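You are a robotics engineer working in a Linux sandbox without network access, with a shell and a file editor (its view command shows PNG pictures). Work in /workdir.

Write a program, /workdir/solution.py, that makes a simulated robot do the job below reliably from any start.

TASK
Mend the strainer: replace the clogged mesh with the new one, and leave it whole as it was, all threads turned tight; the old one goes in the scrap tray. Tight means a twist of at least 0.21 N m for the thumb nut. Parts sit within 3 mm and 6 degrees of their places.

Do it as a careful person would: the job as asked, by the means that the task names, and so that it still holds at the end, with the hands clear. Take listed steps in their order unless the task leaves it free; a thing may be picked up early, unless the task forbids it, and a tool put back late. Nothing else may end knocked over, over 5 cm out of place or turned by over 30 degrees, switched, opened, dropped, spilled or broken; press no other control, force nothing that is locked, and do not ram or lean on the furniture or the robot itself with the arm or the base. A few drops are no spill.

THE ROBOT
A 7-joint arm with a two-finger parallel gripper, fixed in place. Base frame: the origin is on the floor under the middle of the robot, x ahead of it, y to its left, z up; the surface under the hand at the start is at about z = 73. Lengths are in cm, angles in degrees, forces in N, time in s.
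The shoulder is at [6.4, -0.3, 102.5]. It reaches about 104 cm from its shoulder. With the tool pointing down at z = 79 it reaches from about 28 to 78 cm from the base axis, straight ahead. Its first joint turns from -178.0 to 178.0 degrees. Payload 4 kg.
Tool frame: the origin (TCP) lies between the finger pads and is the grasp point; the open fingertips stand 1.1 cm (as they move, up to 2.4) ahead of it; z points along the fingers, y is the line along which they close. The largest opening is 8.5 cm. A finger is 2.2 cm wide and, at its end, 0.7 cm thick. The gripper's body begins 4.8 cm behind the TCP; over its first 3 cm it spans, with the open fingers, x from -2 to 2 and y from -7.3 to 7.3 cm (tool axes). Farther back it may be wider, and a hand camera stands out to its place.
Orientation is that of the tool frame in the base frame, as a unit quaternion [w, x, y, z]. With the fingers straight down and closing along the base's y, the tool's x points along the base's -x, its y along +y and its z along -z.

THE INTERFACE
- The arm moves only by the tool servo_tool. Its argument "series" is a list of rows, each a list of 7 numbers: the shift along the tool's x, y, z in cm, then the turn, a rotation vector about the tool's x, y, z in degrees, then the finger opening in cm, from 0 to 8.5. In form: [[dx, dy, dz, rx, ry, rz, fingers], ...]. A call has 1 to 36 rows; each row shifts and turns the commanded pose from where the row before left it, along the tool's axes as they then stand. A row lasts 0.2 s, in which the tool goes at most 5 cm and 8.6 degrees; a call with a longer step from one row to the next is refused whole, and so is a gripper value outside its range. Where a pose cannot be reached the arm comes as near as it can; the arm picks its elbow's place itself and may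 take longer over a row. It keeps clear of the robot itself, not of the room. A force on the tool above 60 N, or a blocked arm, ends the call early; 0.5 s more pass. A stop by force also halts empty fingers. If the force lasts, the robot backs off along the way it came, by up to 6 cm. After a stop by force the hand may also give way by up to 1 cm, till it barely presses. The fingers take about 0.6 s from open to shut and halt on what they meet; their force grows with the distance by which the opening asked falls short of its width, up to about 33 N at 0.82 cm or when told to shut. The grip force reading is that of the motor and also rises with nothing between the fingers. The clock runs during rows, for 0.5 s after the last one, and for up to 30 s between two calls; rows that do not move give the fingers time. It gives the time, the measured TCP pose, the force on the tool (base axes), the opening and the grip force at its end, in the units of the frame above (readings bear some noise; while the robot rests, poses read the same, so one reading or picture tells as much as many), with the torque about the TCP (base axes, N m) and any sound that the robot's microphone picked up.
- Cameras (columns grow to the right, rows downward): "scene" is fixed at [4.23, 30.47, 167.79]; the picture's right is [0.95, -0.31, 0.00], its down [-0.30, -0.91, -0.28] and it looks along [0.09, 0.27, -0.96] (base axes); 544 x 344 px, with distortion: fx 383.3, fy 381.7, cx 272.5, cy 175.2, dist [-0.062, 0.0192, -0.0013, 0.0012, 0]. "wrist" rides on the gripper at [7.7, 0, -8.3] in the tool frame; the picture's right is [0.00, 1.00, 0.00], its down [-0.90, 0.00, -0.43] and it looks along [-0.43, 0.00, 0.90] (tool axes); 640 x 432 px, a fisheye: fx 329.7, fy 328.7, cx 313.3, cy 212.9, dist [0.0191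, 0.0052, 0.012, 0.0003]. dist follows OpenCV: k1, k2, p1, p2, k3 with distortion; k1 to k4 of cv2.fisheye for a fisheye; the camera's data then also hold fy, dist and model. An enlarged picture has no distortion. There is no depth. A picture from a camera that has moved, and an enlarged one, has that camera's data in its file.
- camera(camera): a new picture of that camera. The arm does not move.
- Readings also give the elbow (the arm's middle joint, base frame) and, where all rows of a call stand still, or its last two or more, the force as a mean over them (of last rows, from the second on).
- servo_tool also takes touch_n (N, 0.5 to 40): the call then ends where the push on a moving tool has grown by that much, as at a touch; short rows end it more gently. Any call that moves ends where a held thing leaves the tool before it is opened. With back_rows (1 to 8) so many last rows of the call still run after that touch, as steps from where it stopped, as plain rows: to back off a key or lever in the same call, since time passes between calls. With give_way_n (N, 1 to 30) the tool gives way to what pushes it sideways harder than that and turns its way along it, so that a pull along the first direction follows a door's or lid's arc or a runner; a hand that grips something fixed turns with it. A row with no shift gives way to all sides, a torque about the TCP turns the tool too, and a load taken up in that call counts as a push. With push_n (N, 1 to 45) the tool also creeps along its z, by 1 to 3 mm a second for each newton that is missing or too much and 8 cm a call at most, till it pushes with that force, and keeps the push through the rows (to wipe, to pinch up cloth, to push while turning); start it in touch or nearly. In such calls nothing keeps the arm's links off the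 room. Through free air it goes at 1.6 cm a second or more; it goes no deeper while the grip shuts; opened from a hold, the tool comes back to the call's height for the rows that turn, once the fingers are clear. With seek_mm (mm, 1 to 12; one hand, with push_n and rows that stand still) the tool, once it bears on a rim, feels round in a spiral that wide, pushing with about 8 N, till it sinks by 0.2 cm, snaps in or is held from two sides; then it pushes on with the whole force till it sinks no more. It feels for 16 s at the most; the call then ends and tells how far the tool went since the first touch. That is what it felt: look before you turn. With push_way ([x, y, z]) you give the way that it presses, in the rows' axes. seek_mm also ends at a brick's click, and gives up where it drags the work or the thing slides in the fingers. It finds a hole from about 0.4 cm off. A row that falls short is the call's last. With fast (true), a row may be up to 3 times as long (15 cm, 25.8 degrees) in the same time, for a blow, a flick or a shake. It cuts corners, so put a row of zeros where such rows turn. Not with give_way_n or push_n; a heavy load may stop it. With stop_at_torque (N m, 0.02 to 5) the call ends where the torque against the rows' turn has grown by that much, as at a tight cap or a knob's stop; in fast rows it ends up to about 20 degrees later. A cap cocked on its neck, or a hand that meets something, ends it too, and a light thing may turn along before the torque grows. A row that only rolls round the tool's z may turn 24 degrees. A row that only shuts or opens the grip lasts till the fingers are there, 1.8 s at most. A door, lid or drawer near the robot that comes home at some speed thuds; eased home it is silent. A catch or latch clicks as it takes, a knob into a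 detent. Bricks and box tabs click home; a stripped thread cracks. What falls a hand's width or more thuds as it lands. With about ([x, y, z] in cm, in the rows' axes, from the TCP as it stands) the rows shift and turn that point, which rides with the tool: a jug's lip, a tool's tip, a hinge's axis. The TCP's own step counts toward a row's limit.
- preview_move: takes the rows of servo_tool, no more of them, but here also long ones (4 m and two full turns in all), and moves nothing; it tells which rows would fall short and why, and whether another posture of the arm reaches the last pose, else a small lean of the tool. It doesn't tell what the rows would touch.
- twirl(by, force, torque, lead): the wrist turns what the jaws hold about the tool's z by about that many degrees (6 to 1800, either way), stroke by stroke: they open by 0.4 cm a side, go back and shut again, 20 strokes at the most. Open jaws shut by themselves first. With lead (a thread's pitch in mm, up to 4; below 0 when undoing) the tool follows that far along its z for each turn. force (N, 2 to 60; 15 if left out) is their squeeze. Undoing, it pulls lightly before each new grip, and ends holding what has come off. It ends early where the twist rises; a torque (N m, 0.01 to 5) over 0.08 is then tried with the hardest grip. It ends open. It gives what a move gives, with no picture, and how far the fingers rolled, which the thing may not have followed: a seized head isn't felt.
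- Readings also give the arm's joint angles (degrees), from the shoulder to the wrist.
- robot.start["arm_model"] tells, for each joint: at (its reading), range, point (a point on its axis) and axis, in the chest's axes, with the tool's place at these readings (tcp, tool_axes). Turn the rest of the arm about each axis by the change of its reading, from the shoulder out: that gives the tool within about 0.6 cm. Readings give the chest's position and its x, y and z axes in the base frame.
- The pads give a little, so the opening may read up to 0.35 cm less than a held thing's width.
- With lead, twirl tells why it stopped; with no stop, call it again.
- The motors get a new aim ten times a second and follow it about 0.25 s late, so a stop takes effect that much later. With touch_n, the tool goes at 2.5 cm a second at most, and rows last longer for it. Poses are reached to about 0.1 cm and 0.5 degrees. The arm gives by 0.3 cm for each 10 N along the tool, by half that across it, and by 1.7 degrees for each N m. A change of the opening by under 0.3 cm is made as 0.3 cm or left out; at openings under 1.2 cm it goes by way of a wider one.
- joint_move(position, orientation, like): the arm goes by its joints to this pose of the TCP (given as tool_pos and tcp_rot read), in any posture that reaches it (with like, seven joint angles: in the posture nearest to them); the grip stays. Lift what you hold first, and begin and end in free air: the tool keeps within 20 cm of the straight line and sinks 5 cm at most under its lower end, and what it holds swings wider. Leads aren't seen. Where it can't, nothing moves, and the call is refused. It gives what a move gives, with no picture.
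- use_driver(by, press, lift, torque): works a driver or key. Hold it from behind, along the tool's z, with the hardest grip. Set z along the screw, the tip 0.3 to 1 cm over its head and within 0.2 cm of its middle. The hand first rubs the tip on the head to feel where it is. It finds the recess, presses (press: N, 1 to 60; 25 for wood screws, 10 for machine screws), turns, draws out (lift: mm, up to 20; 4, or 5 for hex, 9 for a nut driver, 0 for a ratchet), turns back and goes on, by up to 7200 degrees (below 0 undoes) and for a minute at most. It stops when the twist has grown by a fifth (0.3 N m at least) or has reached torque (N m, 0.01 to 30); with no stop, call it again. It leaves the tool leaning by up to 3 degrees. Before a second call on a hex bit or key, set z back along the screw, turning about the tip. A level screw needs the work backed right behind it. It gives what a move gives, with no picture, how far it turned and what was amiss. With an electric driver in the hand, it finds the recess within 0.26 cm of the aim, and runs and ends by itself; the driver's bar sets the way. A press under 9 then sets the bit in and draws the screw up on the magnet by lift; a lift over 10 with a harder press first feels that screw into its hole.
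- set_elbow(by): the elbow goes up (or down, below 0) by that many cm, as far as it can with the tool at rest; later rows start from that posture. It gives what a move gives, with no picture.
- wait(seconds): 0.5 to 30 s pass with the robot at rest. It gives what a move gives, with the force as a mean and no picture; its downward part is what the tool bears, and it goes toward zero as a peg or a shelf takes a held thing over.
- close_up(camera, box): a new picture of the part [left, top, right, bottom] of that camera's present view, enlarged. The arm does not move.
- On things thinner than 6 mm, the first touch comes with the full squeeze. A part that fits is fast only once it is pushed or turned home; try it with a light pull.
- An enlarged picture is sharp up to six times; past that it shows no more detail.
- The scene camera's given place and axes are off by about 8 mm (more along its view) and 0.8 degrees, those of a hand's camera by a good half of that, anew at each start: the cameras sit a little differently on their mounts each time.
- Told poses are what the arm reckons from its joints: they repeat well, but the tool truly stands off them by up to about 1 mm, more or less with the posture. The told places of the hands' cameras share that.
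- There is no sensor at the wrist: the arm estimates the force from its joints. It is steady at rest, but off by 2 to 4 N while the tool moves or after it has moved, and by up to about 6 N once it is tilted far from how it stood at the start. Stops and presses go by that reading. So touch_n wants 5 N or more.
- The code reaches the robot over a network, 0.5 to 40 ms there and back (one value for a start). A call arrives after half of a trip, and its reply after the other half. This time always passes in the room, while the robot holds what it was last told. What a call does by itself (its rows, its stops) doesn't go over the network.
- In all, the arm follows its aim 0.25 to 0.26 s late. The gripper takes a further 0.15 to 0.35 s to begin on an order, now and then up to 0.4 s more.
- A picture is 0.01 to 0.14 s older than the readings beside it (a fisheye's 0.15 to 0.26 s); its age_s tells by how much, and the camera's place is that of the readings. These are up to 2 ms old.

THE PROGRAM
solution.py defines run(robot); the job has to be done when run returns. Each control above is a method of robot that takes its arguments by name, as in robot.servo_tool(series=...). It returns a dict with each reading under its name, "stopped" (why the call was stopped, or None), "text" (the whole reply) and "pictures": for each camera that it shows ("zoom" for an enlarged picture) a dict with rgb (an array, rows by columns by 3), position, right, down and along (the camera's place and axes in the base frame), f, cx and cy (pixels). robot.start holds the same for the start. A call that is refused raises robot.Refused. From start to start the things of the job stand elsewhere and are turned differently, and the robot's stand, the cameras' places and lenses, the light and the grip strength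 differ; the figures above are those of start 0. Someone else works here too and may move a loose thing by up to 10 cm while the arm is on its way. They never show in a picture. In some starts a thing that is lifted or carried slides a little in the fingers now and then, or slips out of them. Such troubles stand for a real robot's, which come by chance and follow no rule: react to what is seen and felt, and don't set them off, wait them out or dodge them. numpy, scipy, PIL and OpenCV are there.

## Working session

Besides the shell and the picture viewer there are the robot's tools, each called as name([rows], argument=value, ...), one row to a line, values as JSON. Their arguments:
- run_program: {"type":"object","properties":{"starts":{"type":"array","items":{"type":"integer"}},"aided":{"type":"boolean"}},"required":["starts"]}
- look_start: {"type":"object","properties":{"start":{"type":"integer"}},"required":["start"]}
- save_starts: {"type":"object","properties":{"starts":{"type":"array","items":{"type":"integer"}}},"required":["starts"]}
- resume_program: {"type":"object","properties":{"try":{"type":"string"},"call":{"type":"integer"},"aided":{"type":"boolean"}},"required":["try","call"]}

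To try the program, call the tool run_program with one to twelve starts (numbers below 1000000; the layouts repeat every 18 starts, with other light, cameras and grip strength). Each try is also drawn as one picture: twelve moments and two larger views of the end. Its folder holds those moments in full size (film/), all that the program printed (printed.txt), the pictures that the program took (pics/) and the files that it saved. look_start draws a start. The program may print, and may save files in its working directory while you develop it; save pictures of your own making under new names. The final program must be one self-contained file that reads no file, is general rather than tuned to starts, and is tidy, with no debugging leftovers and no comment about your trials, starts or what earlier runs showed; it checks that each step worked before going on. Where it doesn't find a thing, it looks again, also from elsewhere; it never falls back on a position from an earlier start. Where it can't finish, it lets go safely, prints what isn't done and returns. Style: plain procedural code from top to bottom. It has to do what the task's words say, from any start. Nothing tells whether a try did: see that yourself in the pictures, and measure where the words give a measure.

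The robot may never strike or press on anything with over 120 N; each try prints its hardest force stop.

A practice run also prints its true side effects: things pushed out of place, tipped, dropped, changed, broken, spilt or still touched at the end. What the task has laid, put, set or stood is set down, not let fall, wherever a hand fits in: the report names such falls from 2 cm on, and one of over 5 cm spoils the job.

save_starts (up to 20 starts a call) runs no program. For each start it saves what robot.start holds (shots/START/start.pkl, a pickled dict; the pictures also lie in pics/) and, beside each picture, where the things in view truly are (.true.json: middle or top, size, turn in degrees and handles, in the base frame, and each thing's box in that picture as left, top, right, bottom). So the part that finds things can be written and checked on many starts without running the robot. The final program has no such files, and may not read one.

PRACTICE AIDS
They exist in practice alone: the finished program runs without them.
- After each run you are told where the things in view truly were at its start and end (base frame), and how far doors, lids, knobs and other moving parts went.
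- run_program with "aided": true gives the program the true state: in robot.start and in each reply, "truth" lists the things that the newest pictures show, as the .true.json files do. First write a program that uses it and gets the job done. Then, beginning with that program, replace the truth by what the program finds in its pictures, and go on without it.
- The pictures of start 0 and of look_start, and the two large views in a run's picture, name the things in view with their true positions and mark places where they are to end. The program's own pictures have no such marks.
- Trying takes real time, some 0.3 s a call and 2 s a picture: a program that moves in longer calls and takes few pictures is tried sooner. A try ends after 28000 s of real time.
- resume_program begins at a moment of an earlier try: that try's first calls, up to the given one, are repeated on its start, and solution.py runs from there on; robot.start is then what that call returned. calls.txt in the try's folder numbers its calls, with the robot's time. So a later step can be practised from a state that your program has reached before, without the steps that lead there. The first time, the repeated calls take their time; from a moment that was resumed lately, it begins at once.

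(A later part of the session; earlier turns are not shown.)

```bash
cd /workdir; sed -n 420,900p dev/main.py
```

```text
    job.position = np.array(reading["tool_pos"], float)
    job.rotation = Rotation.from_quat([x, y, z, w]).as_matrix()
    return reading.get("stopped") or ""


def hand_angles(job):
    """The measured yaw, counted on as the last joint has turned, and the lean."""
    rough = yaw_at(job, job.position, job.reading["joint angles"][6])
    yaw = np.degrees(np.arctan2(-job.rotation[0, 1], job.rotation[1, 1]))
    lean = np.degrees(np.arctan2(job.rotation[2, 0], -job.rotation[2, 2]))
    return np.array([rough + (yaw - rough + 180) % 360 - 180, lean])


def follow(job, poses, step, **stops):
    """Moves the TCP through poses, each a point, a yaw and a lean. True if it was stopped.

    The rows start from the measured pose, so each move takes out what the last one left."""
    rows, last, rotation = [], np.r_[job.position, hand_angles(job)], job.rotation
    for pose in poses:
        change = pose - last
        count = int(max(np.linalg.norm(change[:3]) / step, np.linalg.norm(change[3:]) / 6.5)) + 1
        for share in np.arange(1, count + 1) / count:
            turned = orientation(*(last + share * change)[3:])
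            turn = Rotation.from_matrix(rotation.T @ turned).as_rotvec(degrees=True)
            rows.append(np.r_[rotation.T @ change[:3] / count, turn, job.gap].tolist())
            rotation = turned
        last = pose
    if not stops:
        rows += [[0, 0, 0, 0, 0, 0, job.gap]] * 2
    for first in range(0, len(rows), 36):
        if note(job, job.robot.servo_tool(series=rows[first:first + 36], **stops)):
            return True
    return False


def move(job, target, step=4.0, **stops):
    """Moves the TCP straight to a point, turning to the wanted yaw and lean. True if stopped."""
    return follow(job, [np.r_[target, job.yaw, job.lean]], step, **stops)


def travel(job, target, via=()):
    """A move through free air, which has to arrive with whatever the hand holds."""
    stopped = follow(job, [*via, np.r_[target, job.yaw, job.lean]], 1.2 if job.held else 4.0)
    check_hold(job)
    if stopped or np.linalg.norm(job.position - target) > 2.0:
        raise Setback("the arm did not get where it should")


def rise(job, height):
    """Raises the hand to a height, drawing it in where the arm's reach demands that."""
    if job.position[2] < height - 0.5:
        above, rotation = at_height(job.position, height), orientation(job.yaw, job.lean)
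        targets = above - np.arange(30)[:, None] * outward(job, above)
        travel(job, min(targets, key=lambda target: overreach(job, target, rotation)))


def sink(job, target):
    """Brings the hand over a point and slowly down to it; to a fallen part, slowly all the way."""
    above = at_height(target, max(target[2], job.table + 20))
    if not job.fallen:
        travel(job, above)
    for waypoint in [above] * bool(job.fallen) + [target + 0.5 * UP]:
        start = job.position
        if move(job, waypoint, step=0.5, touch_n=12):
            move(job, start, step=1.5)
            raise Blocked("something is in the hand's way")
    travel(job, target)


def straighten_arm(job, point):
    """Brings the arm into its plain posture, with the hand high and toward a point."""
    rise(job, job.table + 39)
    position = at_height(job.shoulder + 45 * outward(job, point), job.table + 39)
    job.yaw, job.lean = yaw_at(job, position, 0), 0.0
    x, y, z, w = map(float, Rotation.from_matrix(orientation(job.yaw, 0)).as_quat())
    note(job, job.robot.joint_move(position=position.tolist(), orientation=[w, x, y, z],
                                   like=[float(job.yaw - 180), 20, 0, 75, 0, 85, 0]))


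def feel_down(job, target, slack, force=6):
    """Lowers the hand gently. True if it gets to within the slack over the target, or under it."""
    for _ in range(2):
        touched = move(job, target, step=0.12, touch_n=force)
        check_hold(job)
        if not touched or job.position[2] < target[2] + slack:
            return True
    return False


def set_fingers(job, gap):
    job.gap = float(gap)
    note(job, job.robot.servo_tool(series=[[0, 0, 0, 0, 0, 0, job.gap]] * 2))


def grips(job, name):
    part = PARTS[name]
    narrowest = max(2 * part.radius - 0.45, part.squeeze + 0.15)
    return narrowest < job.reading["finger_gap"] < 2 * part.radius + 0.3


def check_hold(job):
    if job.held and not grips(job, job.held):
        name, job.held = job.held, None
        job.places.pop(name, None)
        job.fallen.add(name)
        note(job, job.robot.wait(seconds=2))
        raise Setback(f"the {name} slipped out of the fingers")


def opening_for(name):
    return min(2 * PARTS[name].radius + 2.4, 7.8)


def hand_points(gap):
    """The hand's outline in the tool frame: fingers, links, body, wrist and camera."""
    corners = [(1.1, gap / 2 + 0.7, 2.3), (1.1, gap / 2 + 1.5, -0.5), (2, 6, -3), (2, 7.3, -4.8),
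               (2, 4, -4.8), (2, 1.3, -4.8), (4, 2.5, -7.8), (5, 5, -17), (5, 5, -25), (5, 5, -34)]
    camera = grid([5.5, 8, 10], [-2.5, 0, 2.5], [-6.3])
    signs = grid([-1, 1], [-1, 1], [1])
    return np.concatenate([(np.array(corners)[:, None] * signs).reshape(-1, 3), camera])


# ---------------------------------------------------------------------------- looking

def wrist_view(job, picture):
    view = corrected(picture, job.camera_error)
    view["table tint"] = job.table_tint
    return view


def enlarge(job, point, size):
    """An enlarged picture of the hand camera, reaching so far around a point."""
    lens = dict(job.lens, position=job.position + job.rotation @ job.lens["position"])
    for key in ("right", "down", "along"):
        lens[key] = job.rotation @ job.lens[key]
    view = corrected(lens, job.camera_error)
    limit = np.array(lens["rgb"].shape[1::-1])
    half = np.clip(size * pixels_per_cm(view, point), 45, limit.min() / 2 - 1)
    middle = np.clip(project(view, point), half, limit - half)
    box = [int(v) for v in (*(middle - half), *(middle + half))]
    return wrist_view(job, job.robot.close_up(camera="wrist", box=box)["pictures"]["zoom"])


def look_closely(job, name, top, span=1.0, rise=0.15):
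    """The place of an upright part that is expected near a point, or None."""
    view = enlarge(job, top, PARTS[name].radius + span + 1.5)
    top, support = fit_upright(view, name, top, span, rise)
    return top if support > 0.55 else None


def survey(job, centre):
    """Looks down on the table around a point, and maps what is bare there and what is tray."""
    rise(job, job.table + 19)
    distance = np.clip(apart(centre, job.shoulder) - 10, 34, 60)
    position = at_height(job.shoulder + distance * outward(job, centre), job.table + 38)
    job.yaw, job.lean = yaw_at(job, position, 0), 12.0
    job.gap = job.gap if job.held else 8.5
    rise(job, job.table + 24)
    travel(job, position)
    picture = job.robot.camera(camera="wrist")["pictures"]["wrist"]
    if job.table_tint is None:
        job.table_tint = table_tint(picture | {"rgb": picture["rgb"][:int(picture["cy"])]})
    view = wrist_view(job, picture)
    job.cells = at_height(centre, job.table + 1) + square(45, CELL)
    job.bare, job.yellow = surfaces(view, job.cells)
    return view


def viewpoints(job, centre):
    """A point to survey, and others around it to look again from."""
    out = outward(job, centre)
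    shifts = (0, 0), (-16, 0), (-8, 22), (-8, -22), (8, 0), (-24, 40), (-24, -40)
    return [centre + a * out + b * np.cross(UP, out) for a, b in shifts]


def as_image(cells):
    """The values of a square map's cells, in rows and columns."""
    return cells.reshape(int(np.sqrt(len(cells))), -1)


def depth_within(mask):
    """For each cell of the map, how far it lies inside a region, whose specks don't count."""
    smooth = cv2.medianBlur(as_image(mask).astype(np.uint8), 3)
    return cv2.distanceTransform(np.pad(smooth, 1), cv2.DIST_L2, 5)[1:-1, 1:-1].ravel() * CELL


def seat(job, name):
    return at_height(job.axis, job.table + PARTS[name].seat)


def find_strainer(job):
    """Finds the cover's blue cap, roughly with the scene camera and then from above."""
    scene = corrected(job.robot.start["pictures"]["scene"], np.zeros(7))
    scene["table tint"] = table_tint(scene)
    height = job.table + PARTS["cover"].seat
    sight = scene["axes"][:, 2]
    middle = scene["eye"] + sight * (height - scene["eye"][2]) / sight[2]
    guesses = [place for place in likely_places(scene, "cover", middle, 45)
               if apart(place, job.shoulder) < ARM_REACH]
    guesses = guesses[:2] + viewpoints(job, middle)

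    job.yaw, job.lean = hand_angles(job)
    straighten_arm(job, guesses[0])
    for guess in guesses:
        view = survey(job, guess)
        for place in likely_places(view, "cover", guess, 30):
            top = look_closely(job, "cover", place, span=1.0, rise=2.5)
            if top is not None:
                job.axis = top
                return
    raise Setback("the strainer was not found")


def calibrate(job):
    """Finds the stud's axis and the camera's errors by circling the cover, its height by touch."""
    top, sightings = seat(job, "cover"), []
    job.lean = 0.0
    for roll, height in ((0, 13), (-120, 13), (-120, 4), (0, 4), (120, 4), (120, 13)):
        job.yaw = yaw_at(job, top, roll)
        travel(job, top + height * UP - 0.3 * (height - 4) * outward(job, top))
        view = enlarge(job, top, 5)
        seen, support = fit_upright(view, "cover", top, 1.8, 2.0)
        if support > 0.5:
            points, pixels, normals, _ = trace_edges(view, "cover", seen, UP, 0.08)
            rim = apart(points, seen) > 2
            sightings.append((view, (points - seen)[rim], pixels[rim], normals[rim]))
    if len(sightings) < 4:
        raise Setback("the cover was not seen clearly")
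    _, top, _ = solve_camera(sightings, top)

    job.yaw, job.gap = yaw_at(job, top, 90), 4.4
    travel(job, top + 5.5 * UP)
    travel(job, top + 4.5 * UP)
    if not move(job, top + 0.5 * UP, step=0.08, touch_n=7):
        raise Setback("the cover was not felt")
    top[2] = job.position[2] - FINGERTIPS
    move(job, job.position + 0.5 * UP)
    job.camera_error, job.axis, agreement = solve_camera(sightings, top)
    job.table = top[2] - PARTS["cover"].seat
    if agreement < 0.6:
        raise Setback("the views of the cover do not agree")
    job.places = {name: seat(job, name) for name in ("nut", "cover", "retainer", "old mesh")}


def is_taken(job, name, place):
    """Whether another loose part is known to stand at a place."""
    return any(other != name and apart(top, place) < 2 < apart(top, job.axis)
               for other, top in job.places.items())


def levelled(job, name, top, axis):
    """A top just seen, moved along the line of sight where that rests it on the table or a seat."""
    sight = top - job.position - job.rotation @ job.lens["position"]
    tolerance = max(0.6, 0.03 * np.linalg.norm(sight))
    for level in (job.table, seat(job, name)[2] - PARTS[name].height):
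        error = foot_of(name, top, axis)[2] - level
        if abs(error) < tolerance or level == job.table and -2 * tolerance < error < 0:
            return top - sight * error / sight[2]
    return top


def look_at_fallen(job, name, foot, axis=None):
    """The top, axis and support of a part that rests near a point, with a given axis or any."""
    part = PARTS[name]
    view = enlarge(job, foot + part.radius * UP, part.height / 2 + part.radius + 2)
    top, axis, support = (fit_any_way(view, name, foot) if axis is None
                          else fit_resting(view, name, foot, axis[None]))
    return levelled(job, name, top, axis), axis, support


def likely_feet(job, view, name):
    """Where a fallen part may be: on the stud, where its outline shows, or at any small thing."""
    part = PARTS[name]
    near_things = depth_within(job.bare) < 0.4 * part.height + 0.7
    on_table = depth_within(~job.bare & ~job.yellow) < 5
    feet = [at_height(job.axis, job.table + BASE_HEIGHT) + square(4, CELL),
            job.cells[near_things & on_table & (apart(job.cells, job.shoulder) < 85)] - UP]
    feet += [top + square(2.5, CELL) for top in job.places.values()]
    axes = np.r_[[UP, -UP], tilted_axes(90, 16 + 2 * int(part.height))]
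    poses = likely_poses(view, name, *resting_poses(name, np.concatenate(feet), axes), CELL, job.axis)
    feet = [foot_of(name, *pose) for pose in poses]

    labels = cv2.connectedComponents(as_image(~job.bare).astype(np.uint8))[1].ravel()
    sizes = np.bincount(labels) * CELL**2
    for label in np.flatnonzero((sizes > 0.8) & (sizes < 20)):
        middle = job.cells[labels == label].mean(0)
        if (colour_shares(view, name, middle[None], UP[None])[0] > 0.3
                and all(apart(middle, foot) > 1 for foot in feet)):
            feet.append(middle - UP)
    feet.sort(key=lambda foot: apart(foot, job.axis))
    return [seat(job, name) + (lift - part.height) * UP for lift in (0, 2)] + feet[:14]


def confirm(job, name, foot):
    """The top and axis of a find, if a look from either side bears it out."""
    side = np.cross(UP, outward(job, foot))
    for shift in np.copysign(15, side @ (job.axis - foot)) * np.array([1, -1]):
        survey(job, foot + shift * side)
        top, axis, support = look_at_fallen(job, name, foot)
        if support > (0.58 if np.linalg.norm(foot_of(name, top, axis) - foot) < 1.3 else 0.68):
            return top, axis
    return None


def doubt(job, foot):
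    """What speaks against a find: it is far off, has nothing under it, or was tried in vain."""
    levels = [job.table + (BASE_HEIGHT + 1) * (apart(foot, job.axis) < BASE_RADIUS)]
    levels += [top[2] for name, top in job.places.items()
               if apart(top, foot) < PARTS[name].radius + 1]
    return (0.006 * max(apart(foot, job.axis) - 25, 0) + 0.15 * (foot[2] > max(levels) + 1.5)
            + 0.08 * sum(apart(foot, miss) < 2 for miss in job.misses))


def search(job, name):
    """Looks all over the table for a part in any pose. Doubtful finds wait until the last look."""
    finds, refuted, centres = [], [], viewpoints(job, job.axis)
    for centre in centres:
        view = survey(job, centre)
        for foot in likely_feet(job, view, name):
            if not is_taken(job, name, foot):
                top, axis, support = look_at_fallen(job, name, foot)
                foot = foot_of(name, top, axis)
                if support > 0.6 and not is_taken(job, name, foot):
                    finds.append((support - doubt(job, foot), foot))
        least = 0.4 if centre is centres[-1] else 0.72
        for merit, foot in sorted(finds, key=lambda find: -find[0]):
            if merit > least and all(apart(foot, other) > 2 for other in refuted):
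                pose = confirm(job, name, foot)
                if pose:
                    return pose
                refuted.append(foot)
    raise Setback(f"the {name} was not found")


def locate(job, name):
    """The top and axis of a part. It is looked for where it was left, near there, then anywhere."""
    if name not in job.fallen:
        view = survey(job, job.axis)
        known = [job.places[name]] if name in job.places else []
        standing = at_height(job.places.get(name, job.axis), job.table + PARTS[name].height)
        for place in known + likely_places(view, name, standing, 14 if known else 40):
            top = None if is_taken(job, name, place) else look_closely(job, name, place, rise=0.5)
            if top is not None:
                job.places[name] = levelled(job, name, top, UP)
                return job.places[name], UP
    job.places.pop(name, None)
    job.fallen.add(name)
    return search(job, name)


def find_tray(job):
    """The middle of the tray's floor: where its outline holds the most yellow and the least table."""
    for centre in viewpoints(job, job.axis):
        survey(job, centre)
        evidence, fits = as_image(job.yellow * 1.0 - job.bare), []
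        for angle in range(0, 180, 6):
            turned = Rotation.from_euler("z", angle, degrees=True).apply(square(9, CELL))
            inside = (np.abs(turned[:, :2]) < TRAY_SIZE / 2).all(1)
            fits.append(cv2.filter2D(evidence, -1, as_image(inside / inside.sum())).ravel())
        fit = np.max(fits, 0)
        if fit.max() > 0.5:
            return at_height(job.cells[fit > fit.max() - 0.02].mean(0), job.table + TRAY_FLOOR)
    raise Setback("the scrap tray was not found")


def awkwardness(job, nearest):
    """For each cell of the map, by how much it is too near or too far to work at."""
    distance = apart(job.cells, job.shoulder)
    return np.abs(distance - np.clip(distance, nearest, 58))


def free_spot(job, name, nearest=45):
    """A bare spot of the surveyed table, well clear of everything, and not too near or far."""
    room = np.minimum(depth_within(job.bare), apart(job.cells, job.axis) - BASE_RADIUS)
    for other, top in job.places.items():
        if other != name:
            room = np.minimum(room, apart(job.cells, top) - PARTS[other].radius)
    way = apart(job.cells, job.position) + apart(job.cells, job.axis)
    best = (np.minimum(room, 9) - 0.4 * awkwardness(job, nearest) - 0.05 * way).argmax()
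    if room[best] < 4.5:
        raise Setback(f"there is no room to lay the {name} down")
    return at_height(job.cells[best], job.table)


def obstacles(job, name):
    """Tops of upright columns that stand for all things on the table but the given part."""
    # An unknown thing is taken to be the higher the wider it is.
    at_base = apart(job.cells, job.axis) < BASE_RADIUS
    widths = as_image(depth_within(~job.bare & ~job.yellow & ~at_base))
    heights = np.clip(2.5 * cv2.dilate(widths, np.ones((15, 15))).ravel() - 5, 2.5, 30)
    heights = np.where(at_base, BASE_HEIGHT, heights)
    taken = at_base | (depth_within(~job.bare) > 0)
    columns = [np.c_[job.cells[taken, :2], job.table + heights[taken]][::3],
               at_height(job.axis, job.table + STUD_TOP) + circle(0.4)]
    columns += [top + circle(PARTS[other].radius) for other, top in job.places.items()
                if other != name]
    return np.concatenate(columns)


def carry_height(job, name):
    """The height of a part's top at which it passes over the stud."""
    return job.table + STUD_TOP + HEADROOM + PARTS[name].height


def choose_turn(job, name, point, rolls, leans, goal=None):
    """Sets the yaw and lean that best pinch a point, clear what is near it and also reach a goal.

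    The first of the leans is preferred. Returns the choice's merit."""
    columns, hand = obstacles(job, name), hand_points(opening_for(name))
    distance = apart(columns, point)
    columns = columns[(distance > PARTS[name].radius + 1.5) & (distance < 36)]

    def too_far(place, roll, lean):
        rotation = orientation(yaw_at(job, place, roll), lean)
        return max(overreach(job, at_height(place, height) - 1.5 * rotation[:, 2], rotation)
                   for height in (place[2], carry_height(job, name) - 1))

    def merit(roll, lean):
        points = point + (hand - [0, 0, 1.5]) @ orientation(yaw_at(job, point, roll), lean).T
        gaps = points[:, None] - columns
        gaps[..., 2] = np.maximum(gaps[..., 2], 0)
        clearances = np.minimum(np.linalg.norm(gaps, axis=-1).min(1), 2.5)
        return (clearances.min() + clearances.mean() - 3 * too_far(point, roll, lean)
                - 0.02 * abs(lean - leans[0]) - 0.001 * abs(roll))

    at_goal = {lean: 0 if goal is None else min(too_far(goal, roll, lean) for roll in ROLLS)
               for lean in leans}
    roll, job.lean = max(grid(rolls, leans), key=lambda turn: merit(*turn) - 3 * at_goal[turn[1]])
    job.yaw = yaw_at(job, point, roll)
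    return merit(roll, job.lean)


# ---------------------------------------------------------------------------- handling parts

def measure_hold(job):
    """Sees how the held part sits in the fingers, and leans the hand so that it hangs upright."""
    name, frame = job.held, job.rotation
    view = enlarge(job, job.position + frame @ job.hold, 4.5)
    for slide, tilt in ((0.5, 6), (2.0, 30)):
        shifts = np.arange(-slide, slide + 0.01, 0.125)
        poses = grid(shifts, shifts, np.radians(job.lean + np.arange(-tilt, tilt + 1, 6)))
        tops = job.position + (job.hold * [1, 0, 1] + poses[:, [0, 0, 1]] * [1, 0, 1]) @ frame.T
        axes = np.c_[np.sin(poses[:, 2]), 0 * poses[:, 2], -np.cos(poses[:, 2])] @ frame.T
        top, axis, support = fit_part(view, name, tops, axes, 0.125, frame,
                                      np.array([0.5, 0.1, 0.5, 0.01, 8, 0]))
        if support > 0.55:
            job.hold, axis = frame.T @ (top - job.position), frame.T @ axis
            upright = np.degrees(np.arctan2(axis[0], -axis[2]))
            if abs(upright - job.lean) > 2:
                job.lean = job.upright = upright
            return


def tcp_for(job, top):
    """Where the TCP is when the held part's top is at a point."""
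    return top - orientation(job.yaw, job.lean) @ job.hold


def pinch_point(name, top, axis):
    """Where a part is pinched: on its axis, near the top or, if it is upside down, the bottom."""
    height = PARTS[name].height
    depth = min(1.5, height / 2)
    return top - axis * (depth if axis[2] > -0.7 else height - depth)


def grip_position(job, name, top, axis):
    """Where the TCP takes a part, with the fingertips clear of what it rests on."""
    pinch, lean = pinch_point(name, top, axis), np.radians(job.lean)
    lowest = foot_of(name, top, axis)[2] + 0.1 + 2.35 * np.cos(lean) + 1.1 * abs(np.sin(lean))
    back = max(1.3, (lowest - pinch[2]) / np.cos(lean))
    return pinch - back * orientation(job.yaw, job.lean)[:, 2]


def note_hold(job, name, top, axis):
    """Notes where the part's top is in the hand, and the lean at which it would be upright."""
    job.held, job.hold = name, job.rotation.T @ (top - job.position) * [1, 0, 1]
    x, _, z = job.rotation.T @ axis
    job.upright = (np.degrees(np.arctan2(x, -z)) + 90) % 360 - 90


def shut_on(job, name):
```

```bash
cd /workdir; sed -n 900,1500p dev/main.py
```

```text
def shut_on(job, name):
    set_fingers(job, PARTS[name].squeeze)
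    if not grips(job, name):
        set_fingers(job, opening_for(name))
        raise Blocked(f"the fingers did not close on the {name}")


def grasp(job, name, top, axis):
    """Lowers the open hand onto a part, grips it and lifts it."""
    position = grip_position(job, name, top, axis)
    travel(job, position + 3 * UP)
    if not feel_down(job, position, 0.35, force=7):
        raise Blocked(f"something is in the way of gripping the {name}")
    shut_on(job, name)
    note_hold(job, name, top, axis)
    lift(job)


def leans_for(name):
    """The leans at which an upright part is held."""
    return [0.0] if name == "nut" else [0.0, 12.0, 24.0, 36.0, -15.0]


def pick_up_standing(job, name, top, goal):
    """Takes a part that was seen upright, in a way that also reaches its goal."""
    choose_turn(job, name, pinch_point(name, top, UP), ROLLS, leans_for(name), goal)
    job.gap = opening_for(name)
    sink(job, top + HOVER * UP)
    top = look_closely(job, name, top, span=1.2, rise=1.0 if name in job.fallen else 0.5)
    if top is None:
        raise Setback(f"the {name} is no longer where it was seen")
    job.places[name] = levelled(job, name, top, UP)
    grasp(job, name, job.places[name], UP)


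def pick_up_fallen(job, name, top, axis):
    """Takes a part across its axis, with its top toward the camera, so that leaning rights it."""
    def aim(pose):
        heading = np.degrees(np.arctan2(pose[1][1], pose[1][0]))
        roll = np.clip((heading - yaw_at(job, pose[0], 0)) % 360 - 180, -165, 165)
        return choose_turn(job, name, pinch_point(name, *pose), [roll] if axis[2] > -0.95 else ROLLS,
                           [LEAST_LEAN, -10.0, 5.0, 20.0, 35.0])

    if not PARTS[name].underside and axis[2] < 0.15:
        top, axis = max((top, axis), (top - PARTS[name].height * axis, -axis), key=aim)
    aim((top, axis))
    job.gap = opening_for(name)
    sink(job, grip_position(job, name, top, axis) + 7 * UP)
    top, axis, support = look_at_fallen(job, name, foot_of(name, top, axis), axis)
    if support < 0.5:
        raise Setback(f"the {name} is no longer where it was seen")
    grasp(job, name, top, axis)


def drag_clear(job, name, top, axis):
    """Draws a part that can't be gripped where it lies toward the open, under the shut fingers."""
    foot = foot_of(name, top, axis)
    survey(job, foot)
    distance = apart(job.cells, foot)
    ground = max(job.bare, job.yellow, key=lambda cells: cells[distance < 6].sum())
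    room = np.where(distance < 9, depth_within(ground) - 0.2 * awkwardness(job, 45), -np.inf)
    way = at_height(job.cells[room.argmax()] - foot, 0)
    crest = foot + 2 * standoff(name, axis) * UP
    crest -= (1 - abs(axis[2])) * PARTS[name].radius * unit(way)
    choose_turn(job, name, crest + UP, ROLLS, [0.0, -15.0, 15.0, 30.0, 45.0])
    job.gap = 0.0
    position = crest - FINGERTIPS * orientation(job.yaw, job.lean)[:, 2]
    sink(job, position + 2 * UP)
    if move(job, position - 1.5 * UP, step=0.12, touch_n=7):
        move(job, job.position + 0.75 * way, step=0.3, push_n=7,
             push_way=(job.rotation.T @ -UP).tolist())
    travel(job, job.position + 4 * UP)


def pick_up(job, name, goal):
    """Finds a part and takes it as it lies. A fallen one that can't be got at is dragged clear."""
    top, axis = locate(job, name)
    job.misses.append(foot_of(name, top, axis))
    try:
        if axis[2] < 0.97:
            pick_up_fallen(job, name, top, axis)
        elif name == "nut" and apart(top, job.axis) < 0.8:
            unscrew_nut(job)
        else:
            pick_up_standing(job, name, top, goal)
    except Blocked:
        if name in job.fallen and apart(foot_of(name, top, axis), job.axis) > 1.5:
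            drag_clear(job, name, top, axis)
        raise
    job.misses.clear()


def clearing_lifts(job, poses):
    """How much higher than each pose the hand and the held part pass over what is on the table."""
    part, columns = PARTS[job.held], obstacles(job, job.held)
    ends = np.r_[circle(part.radius, 8), circle(part.radius, 8) - part.height * UP]
    shape = np.r_[hand_points(2 * part.radius), job.hold + ends @ orientation(0, job.upright)]
    heights, lifts = np.minimum(columns[:, 2], job.table + STUD_TOP), []
    for pose in poses:
        points = pose[:3] + shape @ orientation(*pose[3:]).T
        below = np.where(apart(points[:, None], columns) < 2.7, heights, job.table).max(1)
        lifts.append(max((below + HEADROOM - points[:, 2]).max(), 0))
    return np.array(lifts)


def lift(job):
    """Draws the held part straight up until it is clear of everything, the stud included."""
    pose = np.r_[job.position, hand_angles(job)]
    travel(job, job.position + clearing_lifts(job, [pose])[0] * UP)


def carry(job, target):
    """Takes the held part to a point of the TCP, as low as it can go, for it may slip."""
    poses = np.linspace(np.r_[job.position, hand_angles(job)], np.r_[target, job.yaw, job.lean], 13)
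    heights = poses[:, 2] + clearing_lifts(job, poses)
    poses[:, 2] = (heights - 1.5 * apart(poses[:, None, :3], poses[:, :3])).max(1)
    travel(job, target, via=poses)


def carry_to(job, top, height):
    """Brings the held part's top to a height over its place, and sees how it then sits."""
    choose_turn(job, job.held, pinch_point(job.held, top, UP), ROLLS, [job.upright])
    carry(job, tcp_for(job, at_height(top, height)))
    measure_hold(job)


def release(job, top):
    name, job.held = job.held, None
    job.places[name] = top
    job.fallen.discard(name)
    set_fingers(job, opening_for(name))
    travel(job, at_height(job.position, top[2] + HOVER + 1))


def touch_down(job, top, slack):
    """Lowers the held part until it or the fingers touch, which has to be within a slack of its place."""
    if not feel_down(job, tcp_for(job, top - UP), 1 + slack, force=6.5):
        lift(job)
        survey(job, job.axis)
        raise Setback(f"something is in the way of setting the {job.held} down")


def set_down(job, foot):
    """Stands the held part on a point of the table or the tray."""
    name = job.held
    top = foot + PARTS[name].height * UP
    carry_to(job, top, top[2] + 3.5)
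    touch_down(job, top, 0.5)
    release(job, top)
    if look_closely(job, name, top, rise=0.5) is None:
        raise Setback(f"the {name} does not stand where it was put")


def turn_and_lay(job):
    """Sets the held part down in the open, turned toward upright as far as the hand can lean."""
    name, gripped = job.held, job.lean
    foot = free_spot(job, name, nearest=52)
    lean = next(job.upright - tilt for tilt in (0, 90, 180, 270)
                if job.upright - tilt < MOST_LEAN + 12)
    choose_turn(job, name, foot + 2 * UP, ROLLS[np.abs(ROLLS) < 50],
                [np.clip(lean, LEAST_LEAN, MOST_LEAN)])
    lean, job.lean = job.lean, gripped
    carry(job, at_height(foot, job.position[2]))
    job.lean = lean
    axis = orientation(job.yaw, lean - job.upright) @ -UP
    top = foot - foot_of(name, 0, axis)
    carry(job, tcp_for(job, top + 3.5 * UP))
    touch_down(job, top, 1.8)
    job.held = None
    job.fallen.add(name)
    set_fingers(job, opening_for(name))
    straighten_arm(job, foot)


def fetch(job, name, goal):
    """Gets a part into the hand, upright. A fallen one is first stood up, turn by turn."""
    for _ in range(7):
        if job.held != name:
            pick_up(job, name, goal)
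        if min(leans_for(name)) - 6 < job.upright < max(leans_for(name)) + 6:
            return
        turn_and_lay(job)
    raise Setback(f"the {name} could not be stood up")


def lower_onto_stud(job, top, slack):
    """Threads the held part over the stud, down to a place. True if it gets there."""
    name = job.held
    entry = job.table + STUD_TOP + PARTS[name].height
    travel(job, tcp_for(job, at_height(top, entry + 0.9)))
    travel(job, tcp_for(job, at_height(top, entry + 0.5)))
    if name == "cover":
        for height in (top[2] + 5, top[2] + 3, top[2] + 2.2):
            if move(job, tcp_for(job, at_height(top, height)), step=0.4, touch_n=9):
                break
        check_hold(job)
        measure_hold(job)
    goal = tcp_for(job, top - 0.5 * UP)
    if feel_down(job, goal, 0.5 + slack, force=7):
        return True
    for _ in range(2):
        down = (job.rotation.T @ -UP).tolist()
        note(job, job.robot.servo_tool(series=[[0, 0, 0, 0, 0, 0, job.gap]] * 2,
                                       push_n=10, seek_mm=5, push_way=down))
        check_hold(job)
        measure_hold(job)
        height = tcp_for(job, top)[2]
        if job.position[2] < height + slack or feel_down(
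                job, at_height(job.position, height - 0.5), 0.5 + slack, force=7):
            return True
    return False


def keep_trying(job, step, *arguments):
    """Does a step, and begins it anew after a setback, unless the same one keeps coming."""
    setbacks = []
    while True:
        try:
            return step(job, *arguments)
        except (Setback, job.robot.Refused) as setback:
            setbacks.append(str(setback))
            limit = 15 if "slipped" in setbacks[-1] else 2 if "not found" in setbacks[-1] else 5
            if setbacks.count(setbacks[-1]) >= limit or len(setbacks) >= 30:
                raise


# ---------------------------------------------------------------------------- the steps

def pull_test(job):
    """Pulls lightly on the gripped nut. True if it comes along, false if its thread holds it."""
    height = job.position[2]
    move(job, job.position + 0.4 * UP, step=0.1)
    if job.position[2] > height + 0.25:
        return True
    move(job, job.position - 0.4 * UP, step=0.1)
    return False


def straddle_nut(job, height):
    """Centres the open fingers on the nut, with the TCP at a height."""
    job.yaw, job.lean = yaw_at(job, job.axis, 0), 0.0
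    set_fingers(job, 4.6)
    for _ in range(2):
        travel(job, at_height(job.axis, height))


def unscrew_nut(job):
    """Turns the nut off its thread, and lifts it."""
    job.yaw, job.lean = yaw_at(job, job.axis, 0), 0.0
    travel(job, seat(job, "nut") + (HOVER + 1) * UP)
    height = lowest = seat(job, "nut")[2] + NUT_GRIP
    for _ in range(6):
        straddle_nut(job, height)
        stopped = note(job, job.robot.twirl(by=-800, force=25, lead=-10 * PITCH))
        job.yaw = hand_angles(job)[0]
        if "come off" not in stopped:
            height = min(job.position[2], lowest + 0.8)
            straddle_nut(job, height)
        shut_on(job, "nut")
        note_hold(job, "nut", job.position - NUT_GRIP * UP, UP)
        if pull_test(job):
            return lift(job)
        job.held = None
    raise Setback("the nut does not come off")


def lay_aside(job, name):
    fetch(job, name, None)
    set_down(job, free_spot(job, name))


def discard(job, name):
    tray = find_tray(job)
    if name in job.fallen and not job.held:
        top, axis = locate(job, name)
        if apart(foot_of(name, top, axis), tray) < 5 and not 0.1 < abs(axis[2]) < 0.97:
            job.places[name] = foot_of(name, top, axis) + 2 * standoff(name, axis) * UP
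            job.fallen.discard(name)
            return
    fetch(job, name, tray)
    set_down(job, tray)
    if apart(find_tray(job), job.places[name]) > 3:
        raise Setback(f"the {name} is not in the tray")


def refit(job, name):
    top = seat(job, name)
    fetch(job, name, top)
    carry_to(job, top, carry_height(job, name))
    if not lower_onto_stud(job, top, 0.3):
        lift(job)
        raise Setback(f"the {name} does not go onto its seat")
    release(job, top)
    seen = look_closely(job, name, top, span=0.6, rise=1.0)
    if seen is None or np.linalg.norm(seen - top) > 0.45:
        raise Setback(f"the {name} does not sit on its seat")


def start_nut(job):
    """Sets the nut on the stud and turns it, without letting go, until the thread holds it."""
    top = seat(job, "nut") + 0.8 * UP
    fetch(job, "nut", top)
    carry_to(job, top, carry_height(job, "nut"))
    for shift in np.concatenate([np.zeros((2, 3)), circle(0.15, 4), circle(0.28, 6)]):
        job.yaw = yaw_at(job, top, 140)
        travel(job, tcp_for(job, top + shift + 1.2 * UP))
        measure_hold(job)
        travel(job, tcp_for(job, top + shift + 0.8 * UP))
        travel(job, tcp_for(job, top + shift + 0.45 * UP))
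        feel_down(job, tcp_for(job, top + shift - 0.5 * UP), 0.8)
        job.yaw -= 280
        move(job, job.position - (0.1 + PITCH * 280 / 360) * UP)
        check_hold(job)
        if not pull_test(job):
            job.held, job.places["nut"] = None, top
            return
        travel(job, job.position + 0.8 * UP)
    raise Setback("the nut does not take on its thread")


def twist_nut(job):
    """Grips the nut and turns it on in small steps. Returns the greatest twist it bore at rest."""
    idle, twist = job.reading["torque"][2], 0.0
    shut_on(job, "nut")
    for _ in range(24):
        note(job, job.robot.servo_tool(series=[[0, 0, 0, 0, 0, 2.0, job.gap]]))
        twist = max(twist, job.reading["torque"][2] - idle)
        if twist > TIGHT + 2 * TORQUE_ERROR:
            break
    set_fingers(job, 5.0)
    return twist


def tighten_nut(job):
    """Runs the nut down, then measures its twist and sees that it sits on the cover."""
    top = seat(job, "nut")
    height = min(job.position[2], top[2] + NUT_GRIP + 0.8)
    for _ in range(6):
        straddle_nut(job, height)
        stopped = note(job, job.robot.twirl(by=1800, force=20, lead=10 * PITCH,
                                            torque=TIGHT + TORQUE_ERROR))
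        height = max(job.position[2], top[2] + NUT_GRIP)
        if "torque" in stopped:
            break
    straddle_nut(job, height)
    if twist_nut(job) < TIGHT + TORQUE_ERROR:
        raise Setback("the nut is not tight")
    travel(job, top + HOVER * UP)
    seen = look_closely(job, "nut", top, span=0.6, rise=1.0)
    if seen is None or seen[2] > top[2] + 0.35:
        raise Setback("the nut is not down on the cover")


def withdraw(job):
    """Sets down whatever is still held, and takes the hand clear."""
    try:
        if job.held:
            lift(job)
            turn_and_lay(job)
        rise(job, job.table + 25)
    except (Setback, job.robot.Refused) as trouble:
        print(f"The hand could not be cleared: {trouble}.")


def run(robot):
    start = robot.start
    job = SimpleNamespace(robot=robot, table=TABLE_GUESS, axis=None, places={}, held=None, gap=8.5,
                          fallen=set(), misses=[], camera_error=np.zeros(7), table_tint=None)
    note(job, start)
    job.shoulder = np.add(start["chest position"], start["arm_model"]["point"][0]) * [1, 1, 0]
    job.shoulder[2] = start["chest position"][2] + start["arm_model"]["point"][1][2]
    picture = start["pictures"]["wrist"]
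    job.lens = dict(picture, position=job.rotation.T @ (picture["position"] - job.position))
    for key in ("right", "down", "along"):
        job.lens[key] = job.rotation.T @ picture[key]

    steps = [
        ("find the strainer", find_strainer),
        ("measure the strainer", calibrate),
        ("find the new mesh", locate, "new mesh"),
        ("take off the nut", lay_aside, "nut"),
        ("take off the cover", lay_aside, "cover"),
        ("take off the retainer", lay_aside, "retainer"),
        ("put the clogged mesh in the tray", discard, "old mesh"),
        ("fit the new mesh", refit, "new mesh"),
        ("refit the retainer", refit, "retainer"),
        ("refit the cover", refit, "cover"),
        ("start the nut on its thread", start_nut),
        ("tighten the nut", tighten_nut),
    ]
    try:
        while steps:
            keep_trying(job, *steps[0][1:])
            steps.pop(0)
        print("The strainer is mended.")
    except (Setback, robot.Refused) as trouble:
        print(f"Stopped: {trouble}. Not done: {', '.join(step[0] for step in steps)}.")
    withdraw(job)
```

```bash
cd /workdir; cat dev/ls.sh dev/lg.sh dev/lt.sh dev/chaos.sh dev/build.sh; ls runs/024_start69; tail -20 runs/024_start69/printed.txt; tail -30 runs/024_start69/log.txt | cut -c1-250; tail -5 runs/024_start69/calls.txt | cut -c1-300
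```

```text
#!/bin/sh
# short log: decisions, touches and truth of one part letter (optional)
grep -v "close_up\|camera {}" /workdir/runs/$1/log.txt | awk -v a="$2" -v b="$3" 'BEGIN{p=(a=="")} /^  #/{n=substr($1,2)+0; p=(a==""||(n>=a&&n<=b))} p' | grep "^=\|^!\|^   >\|stopped\|reach\|heard" | grep -v "look_at_fallen.*sup 0.[0-4]\|look_at_fallen.*sup -0" | sed -e 's/ cpu [0-9.]*//' -e 's/stopped in row \([0-9]*\): the force on the tool.*/TOUCH \1/' | cut -c1-200
#!/bin/sh
# usage: lg.sh run from to
grep -v '^         [A-Z]\[' /workdir/runs/$1/log.txt | awk -v a="#$2" -v b="#$3" '$1==a{p=1} $1==b{p=0} p' | grep -v close_up | sed -e 's/ cpu [0-9.]*//' -e 's/stopped in row \([0-9]*\): the force on the tool.*/TOUCH \1/' | cut -c1-190
#!/bin/sh
# like lg.sh, with the truth lines
awk -v a="#$2" -v b="#$3" '$1==a{p=1} $1==b{p=0} p' /workdir/runs/$1/log.txt | grep -v close_up | sed -e 's/ cpu [0-9.]*//' -e 's/stopped in row \([0-9]*\): the force on the tool.*/TOUCH \1/' -e 's/ T\[.*//' | cut -c1-220
#!/bin/sh
# usage: chaos.sh SEED MAXDROPS nut cover retainer old new
cd /workdir && cat dev/main.py dev/trace.py dev/chaos.py > solution.py && echo "SEED, MAXDROPS, CHANCE = $1, $2, dict(zip(PARTS, ($3, $4, $5, $6, $7)))" >> solution.py && python -m py_compile solution.py && echo built
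#!/bin/sh
cd /workdir && cat dev/main.py dev/trace.py > solution.py && python -m py_compile solution.py && echo built
calls.txt
film
film.png
log.txt
pics
printed.txt
solution.py
  #95 servo {'touch_n': 12, 'n': 36} t 366.8 [59.33, -9.86, 97.43] F [0.8, 2.6, -0.7] tz -0.03 gap 7.81 0.1 q7 3.3  
  #96 servo {'touch_n': 12, 'n': 12} t 369.7 [62.11, -7.13, 92.9] F [0.4, 0.8, 0.2] tz -0.01 gap 7.81 0.0 q7 3.4  
  #97 servo {'touch_n': 12, 'n': 7} t 371.7 [62.02, -6.96, 89.87] F [0.7, 0.6, 0.9] tz 0.08 gap 7.81 0.1 q7 3.4  
  #98 servo {'n': 3} t 372.8 [62.11, -6.99, 89.31] F [0.8, 0.4, -1.0] tz 0.1 gap 7.81 0.2 q7 3.9  
  #99 close_up {'box': [180, 130, 432, 382]}
         N[62.1,8.6,73.8]/-48.0/0 C[62.0,-6.9,80.7]/-86.0/0 O[62.1,-7.0,79.9]/-90.0/0 M[46.7,7.2,76.1]/-46.0/0 T[56.8,-24.0,73.4]/-60.0/None
   > fit_part cover top [62.06 -6.95 85.28] axis [0. 0. 1.] sup 0.91 col 1.00 err [ 0.06 -0.05 -0.1 ] cpu 0.1
  #100 servo {'n': 3} t 374.0 [62.04, -6.98, 88.12] F [0.8, 1.8, 0.0] tz 0.06 gap 7.81 0.0 q7 3.5  
  #101 servo {'touch_n': 7, 'n': 26} t 379.7 [62.03, -6.92, 84.95] F [0.1, 0.1, -0.4] tz 0.05 gap 7.81 0.0 q7 4.1  
  #102 servo {'n': 2} t 381.6 [62.03, -6.92, 84.96] F [0.3, -0.2, 0.2] tz 0.01 gap 5.57 36.3 q7 4.1  
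         N[62.1,8.6,73.8]/-48.0/0 C[62.1,-6.9,80.7]/-86.0/0 O[62.1,-7.0,79.9]/-90.0/0 M[46.7,7.2,76.1]/-46.0/0 T[56.8,-24.0,73.4]/-60.0/None
   > note_hold hold [ 0.05  0.   -0.34] upright 0 cpu 0.0
   > clearing_lifts [23.8] cpu 0.0
  #103 servo {'n': 12} t 384.5 [62.02, -6.88, 96.7] F [-0.1, 1.9, -0.9] tz -0.02 gap 5.57 35.4 q7 2.9  
         N[62.1,8.6,73.8]/-48.0/0 C[62.1,-7.0,92.4]/-86.0/1 O[62.1,-7.0,79.9]/-90.0/0 M[46.7,7.2,76.1]/-46.0/0 T[56.8,-24.0,73.4]/-60.0/None
   > free_spot [ 47.81 -12.36  72.95] cpu 0.0
   > choose_turn cover roll 0 lean 0 cpu 0.1
   > clearing_lifts [23.8 23.8 23.8 23.8 23.8 21.9 18.1 17.2 16.3 15.3 14.4 13.4 12.5] cpu 0.1
@@@@@ drop cover
  #104 servo {'n': 25} t 390.2 [48.99, -11.98, 86.4] F [0.3, 1.2, -0.2] tz 0.0 gap 6.01 0.0 q7 6.8  
         N[62.1,8.6,73.8]/-48.0/0 C[50.4,-11.3,77.7]/-95.0/0 O[62.1,-7.0,79.9]/-90.0/0 M[46.7,7.2,76.1]/-46.0/0 T[56.8,-24.0,73.4]/-60.0/None
  #105 servo {'n': 2} t 392.0 [48.98, -11.98, 86.4] F [0.4, 1.2, -0.2] tz 0.0 gap 0.0 25.6 q7 6.8  
  #106 wait {'seconds': 2} t 394.5 [48.98, -11.98, 86.4] F [0.3, 1.2, -0.2] tz 0.0 gap 0.0 25.8 q7 6.8  
!!!!! setback the cover slipped out of the fingers
===== lay_aside cover
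  #107 servo {'n': 4} t 395.8 [48.99, -12.0, 91.96] F [0.6, 0.3, -1.1] tz -0.08 gap 0.0 25.6 q7 4.5  
  #108 servo {'n': 5} t 397.3 [49.0, -11.98, 96.96] F [0.7, 0.7, -1.1] tz -0.04 gap 8.51 0.1 q7 14.9  
  #109 servo {'n': 6} t 399.1 [52.24, -5.73, 110.92] F [0.0, 0.7, -0.7] tz -0.02 gap 8.51 0.0 q7 1.5  
  #110 camera {}
         N[62.1,8.6,73.8]/-48.0/0 C[50.4,-11.3,77.7]/-95.0/0 R[62.1,-7.0,83.7]/-90.0/0 O[62.1,-7.0,79.9]/-90.0/0 M[46.7,7.2,76.1]/-46.0/0 T[56.8,-24.0,73.4]/-60.0/None
106 394.5 s wait
107 395.8 s servo_tool
108 397.3 s servo_tool
109 399.1 s servo_tool
110 399.1 s camera
```

```bash
cd /workdir; bash dev/ls.sh runs/024_start65 2>/dev/null | tail -60 | cut -c1-220 || true; bash dev/ls.sh 024_start65 | tail -60 | cut -c1-220
```

```text
   > likely_feet cover [[54.5, 37.4, 83.0], [58.5, 38.4, 76.0], [53.5, 40.9, 83.0], [58.5, 40.9, 84.4]]
   > look_at_fallen cover foot [56.09 39.62 77.7 ] axis [-0.01 -0.15  0.99] sup 0.82
   > look_at_fallen cover foot [58.4  38.99 75.96] axis [-0.02 -0.15  0.99] sup 0.82
   > look_at_fallen cover foot [56.23 39.09 77.46] axis [-0.01 -0.14  0.99] sup 0.94
   > choose_turn cover roll 0 lean 0
   > fit_part cover top [55.95 38.31 86.92] axis [-0. -0.  1.] sup 0.50 col 1.00 err [-0.05 -0.79 -0.16]
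!!!!! setback the cover is no longer where it was seen
===== lay_aside cover
   > likely_feet cover [[56.0, 38.4, 76.0], [54.0, 36.9, 83.0], [60.0, 45.4, 73.0], [63.0, 42.9, 73.0], [64.0, 40.4, 73.0]]
   > look_at_fallen cover foot [55.99 38.55 77.66] axis [-0.01 -0.05  1.  ] sup 0.89
   > look_at_fallen cover foot [55.96 38.49 77.74] axis [-0.   -0.04  1.  ] sup 0.92
   > look_at_fallen cover foot [55.99 38.51 77.68] axis [-0.01 -0.04  1.  ] sup 0.93
   > likely_feet cover []
   > likely_feet cover [[57.0, 38.4, 76.0], [59.7, 37.4, 73.0], [62.2, 37.9, 73.0], [61.2, 34.9, 73.0], [68.2, 40.4, 73.0]]
   > look_at_fallen cover foot [56.15 39.26 77.45] axis [-0.01 -0.14  0.99] sup 0.92
   > look_at_fallen cover foot [56.15 39.28 77.46] axis [-0.02 -0.15  0.99] sup 0.92
   > look_at_fallen cover foot [56.15 39.27 77.47] axis [-0.02 -0.15  0.99] sup 0.92
   > likely_feet cover [[55.5, 39.4, 76.0], [53.5, 40.9, 76.0], [56.2, 44.1, 73.0], [53.7, 43.6, 73.0], [60.2, 48.6, 73.0]]
   > look_at_fallen cover foot [55.69 38.9  77.2 ] axis [-0.   -0.16  0.99] sup 0.94
   > look_at_fallen cover foot [55.72 38.88 77.23] axis [-0.01 -0.16  0.99] sup 0.94
   > look_at_fallen cover foot [55.69 38.93 77.19] axis [-0.   -0.16  0.99] sup 0.94
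   > look_at_fallen cover foot [55.53 39.75 75.96] axis [ 0.   -0.16  0.99] sup 0.94
   > likely_feet cover [[56.0, 38.4, 76.0], [49.3, 35.3, 73.0], [55.3, 30.8, 73.0], [50.3, 32.8, 73.0], [78.3, 36.3, 73.0]]
   > look_at_fallen cover foot [56.06 38.48 77.77] axis [-0.   -0.03  1.  ] sup 0.83
   > look_at_fallen cover foot [56.05 38.51 77.75] axis [-0.   -0.04  1.  ] sup 0.84
   > look_at_fallen cover foot [56.13 38.73 77.52] axis [-0.02 -0.1   0.99] sup 0.91
   > likely_feet cover [[55.0, 37.9, 83.0], [58.5, 38.4, 76.0], [53.5, 40.9, 83.0], [58.5, 40.9, 84.4]]
   > look_at_fallen cover foot [58.45 38.97 75.96] axis [-0.01 -0.15  0.99] sup 0.83
   > look_at_fallen cover foot [58.42 38.99 75.96] axis [-0.01 -0.15  0.99] sup 0.83
   > look_at_fallen cover foot [56.16 39.09 77.46] axis [-0.01 -0.14  0.99] sup 0.93
   > choose_turn cover roll 0 lean 0
   > fit_part cover top [55.92 38.28 86.88] axis [-0. -0.  1.] sup 0.47 col 1.00 err [-0.08 -0.82 -0.2 ]
!!!!! setback the cover is no longer where it was seen
===== lay_aside cover
   > likely_feet cover [[56.0, 38.4, 76.0], [57.5, 45.9, 73.0], [60.0, 45.4, 73.0], [63.0, 42.9, 73.0], [64.0, 40.4, 73.0]]
   > look_at_fallen cover foot [56.01 38.49 77.67] axis [-0.01 -0.04  1.  ] sup 0.93
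   > look_at_fallen cover foot [55.97 38.48 77.71] axis [-0.   -0.04  1.  ] sup 0.93
   > look_at_fallen cover foot [56.01 38.47 77.67] axis [-0.01 -0.03  1.  ] sup 0.93
   > likely_feet cover []
   > likely_feet cover [[57.0, 38.4, 76.0], [59.7, 37.4, 73.0], [62.2, 37.9, 73.0], [61.2, 34.9, 73.0], [69.7, 35.4, 73.0]]
   > look_at_fallen cover foot [56.17 39.25 77.47] axis [-0.01 -0.14  0.99] sup 0.92
   > look_at_fallen cover foot [56.17 39.25 77.47] axis [-0.01 -0.14  0.99] sup 0.92
   > look_at_fallen cover foot [56.18 39.25 77.48] axis [-0.01 -0.14  0.99] sup 0.92
   > likely_feet cover [[55.5, 39.4, 76.0], [53.5, 40.9, 76.0], [56.2, 44.1, 73.0], [53.7, 43.6, 73.0], [60.2, 48.6, 73.0]]
   > look_at_fallen cover foot [55.69 38.89 77.21] axis [-0.   -0.16  0.99] sup 0.94
   > look_at_fallen cover foot [55.73 38.88 77.22] axis [-0.01 -0.16  0.99] sup 0.95
   > look_at_fallen cover foot [55.7  38.88 77.22] axis [-0.   -0.16  0.99] sup 0.94
   > look_at_fallen cover foot [55.68 38.91 77.2 ] axis [ 0.   -0.16  0.99] sup 0.94
   > likely_feet cover [[56.0, 38.4, 76.0], [49.3, 34.8, 73.0], [50.8, 32.8, 73.0], [55.3, 30.8, 73.0], [78.3, 36.3, 73.0]]
   > look_at_fallen cover foot [56.09 38.7  77.55] axis [-0.02 -0.09  1.  ] sup 0.89
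   > look_at_fallen cover foot [56.22 38.93 77.58] axis [-0.05 -0.14  0.99] sup 0.92
   > look_at_fallen cover foot [56.11 38.76 77.5 ] axis [-0.02 -0.11  0.99] sup 0.91
   > likely_feet cover [[55.0, 37.9, 83.0], [58.5, 38.4, 76.0], [53.5, 40.9, 83.0], [58.5, 40.9, 84.4]]
   > look_at_fallen cover foot [58.37 39.   75.96] axis [-0.01 -0.15  0.99] sup 0.83
   > look_at_fallen cover foot [58.39 38.99 75.96] axis [-0.01 -0.15  0.99] sup 0.83
   > look_at_fallen cover foot [56.17 39.07 77.44] axis [-0.01 -0.14  0.99] sup 0.94
   > choose_turn cover roll 0 lean 0
   > fit_part cover top [55.96 38.29 86.89] axis [-0. -0.  1.] sup 0.46 col 1.00 err [-0.04 -0.81 -0.19]
!!!!! setback the cover is no longer where it was seen
===== withdraw
```

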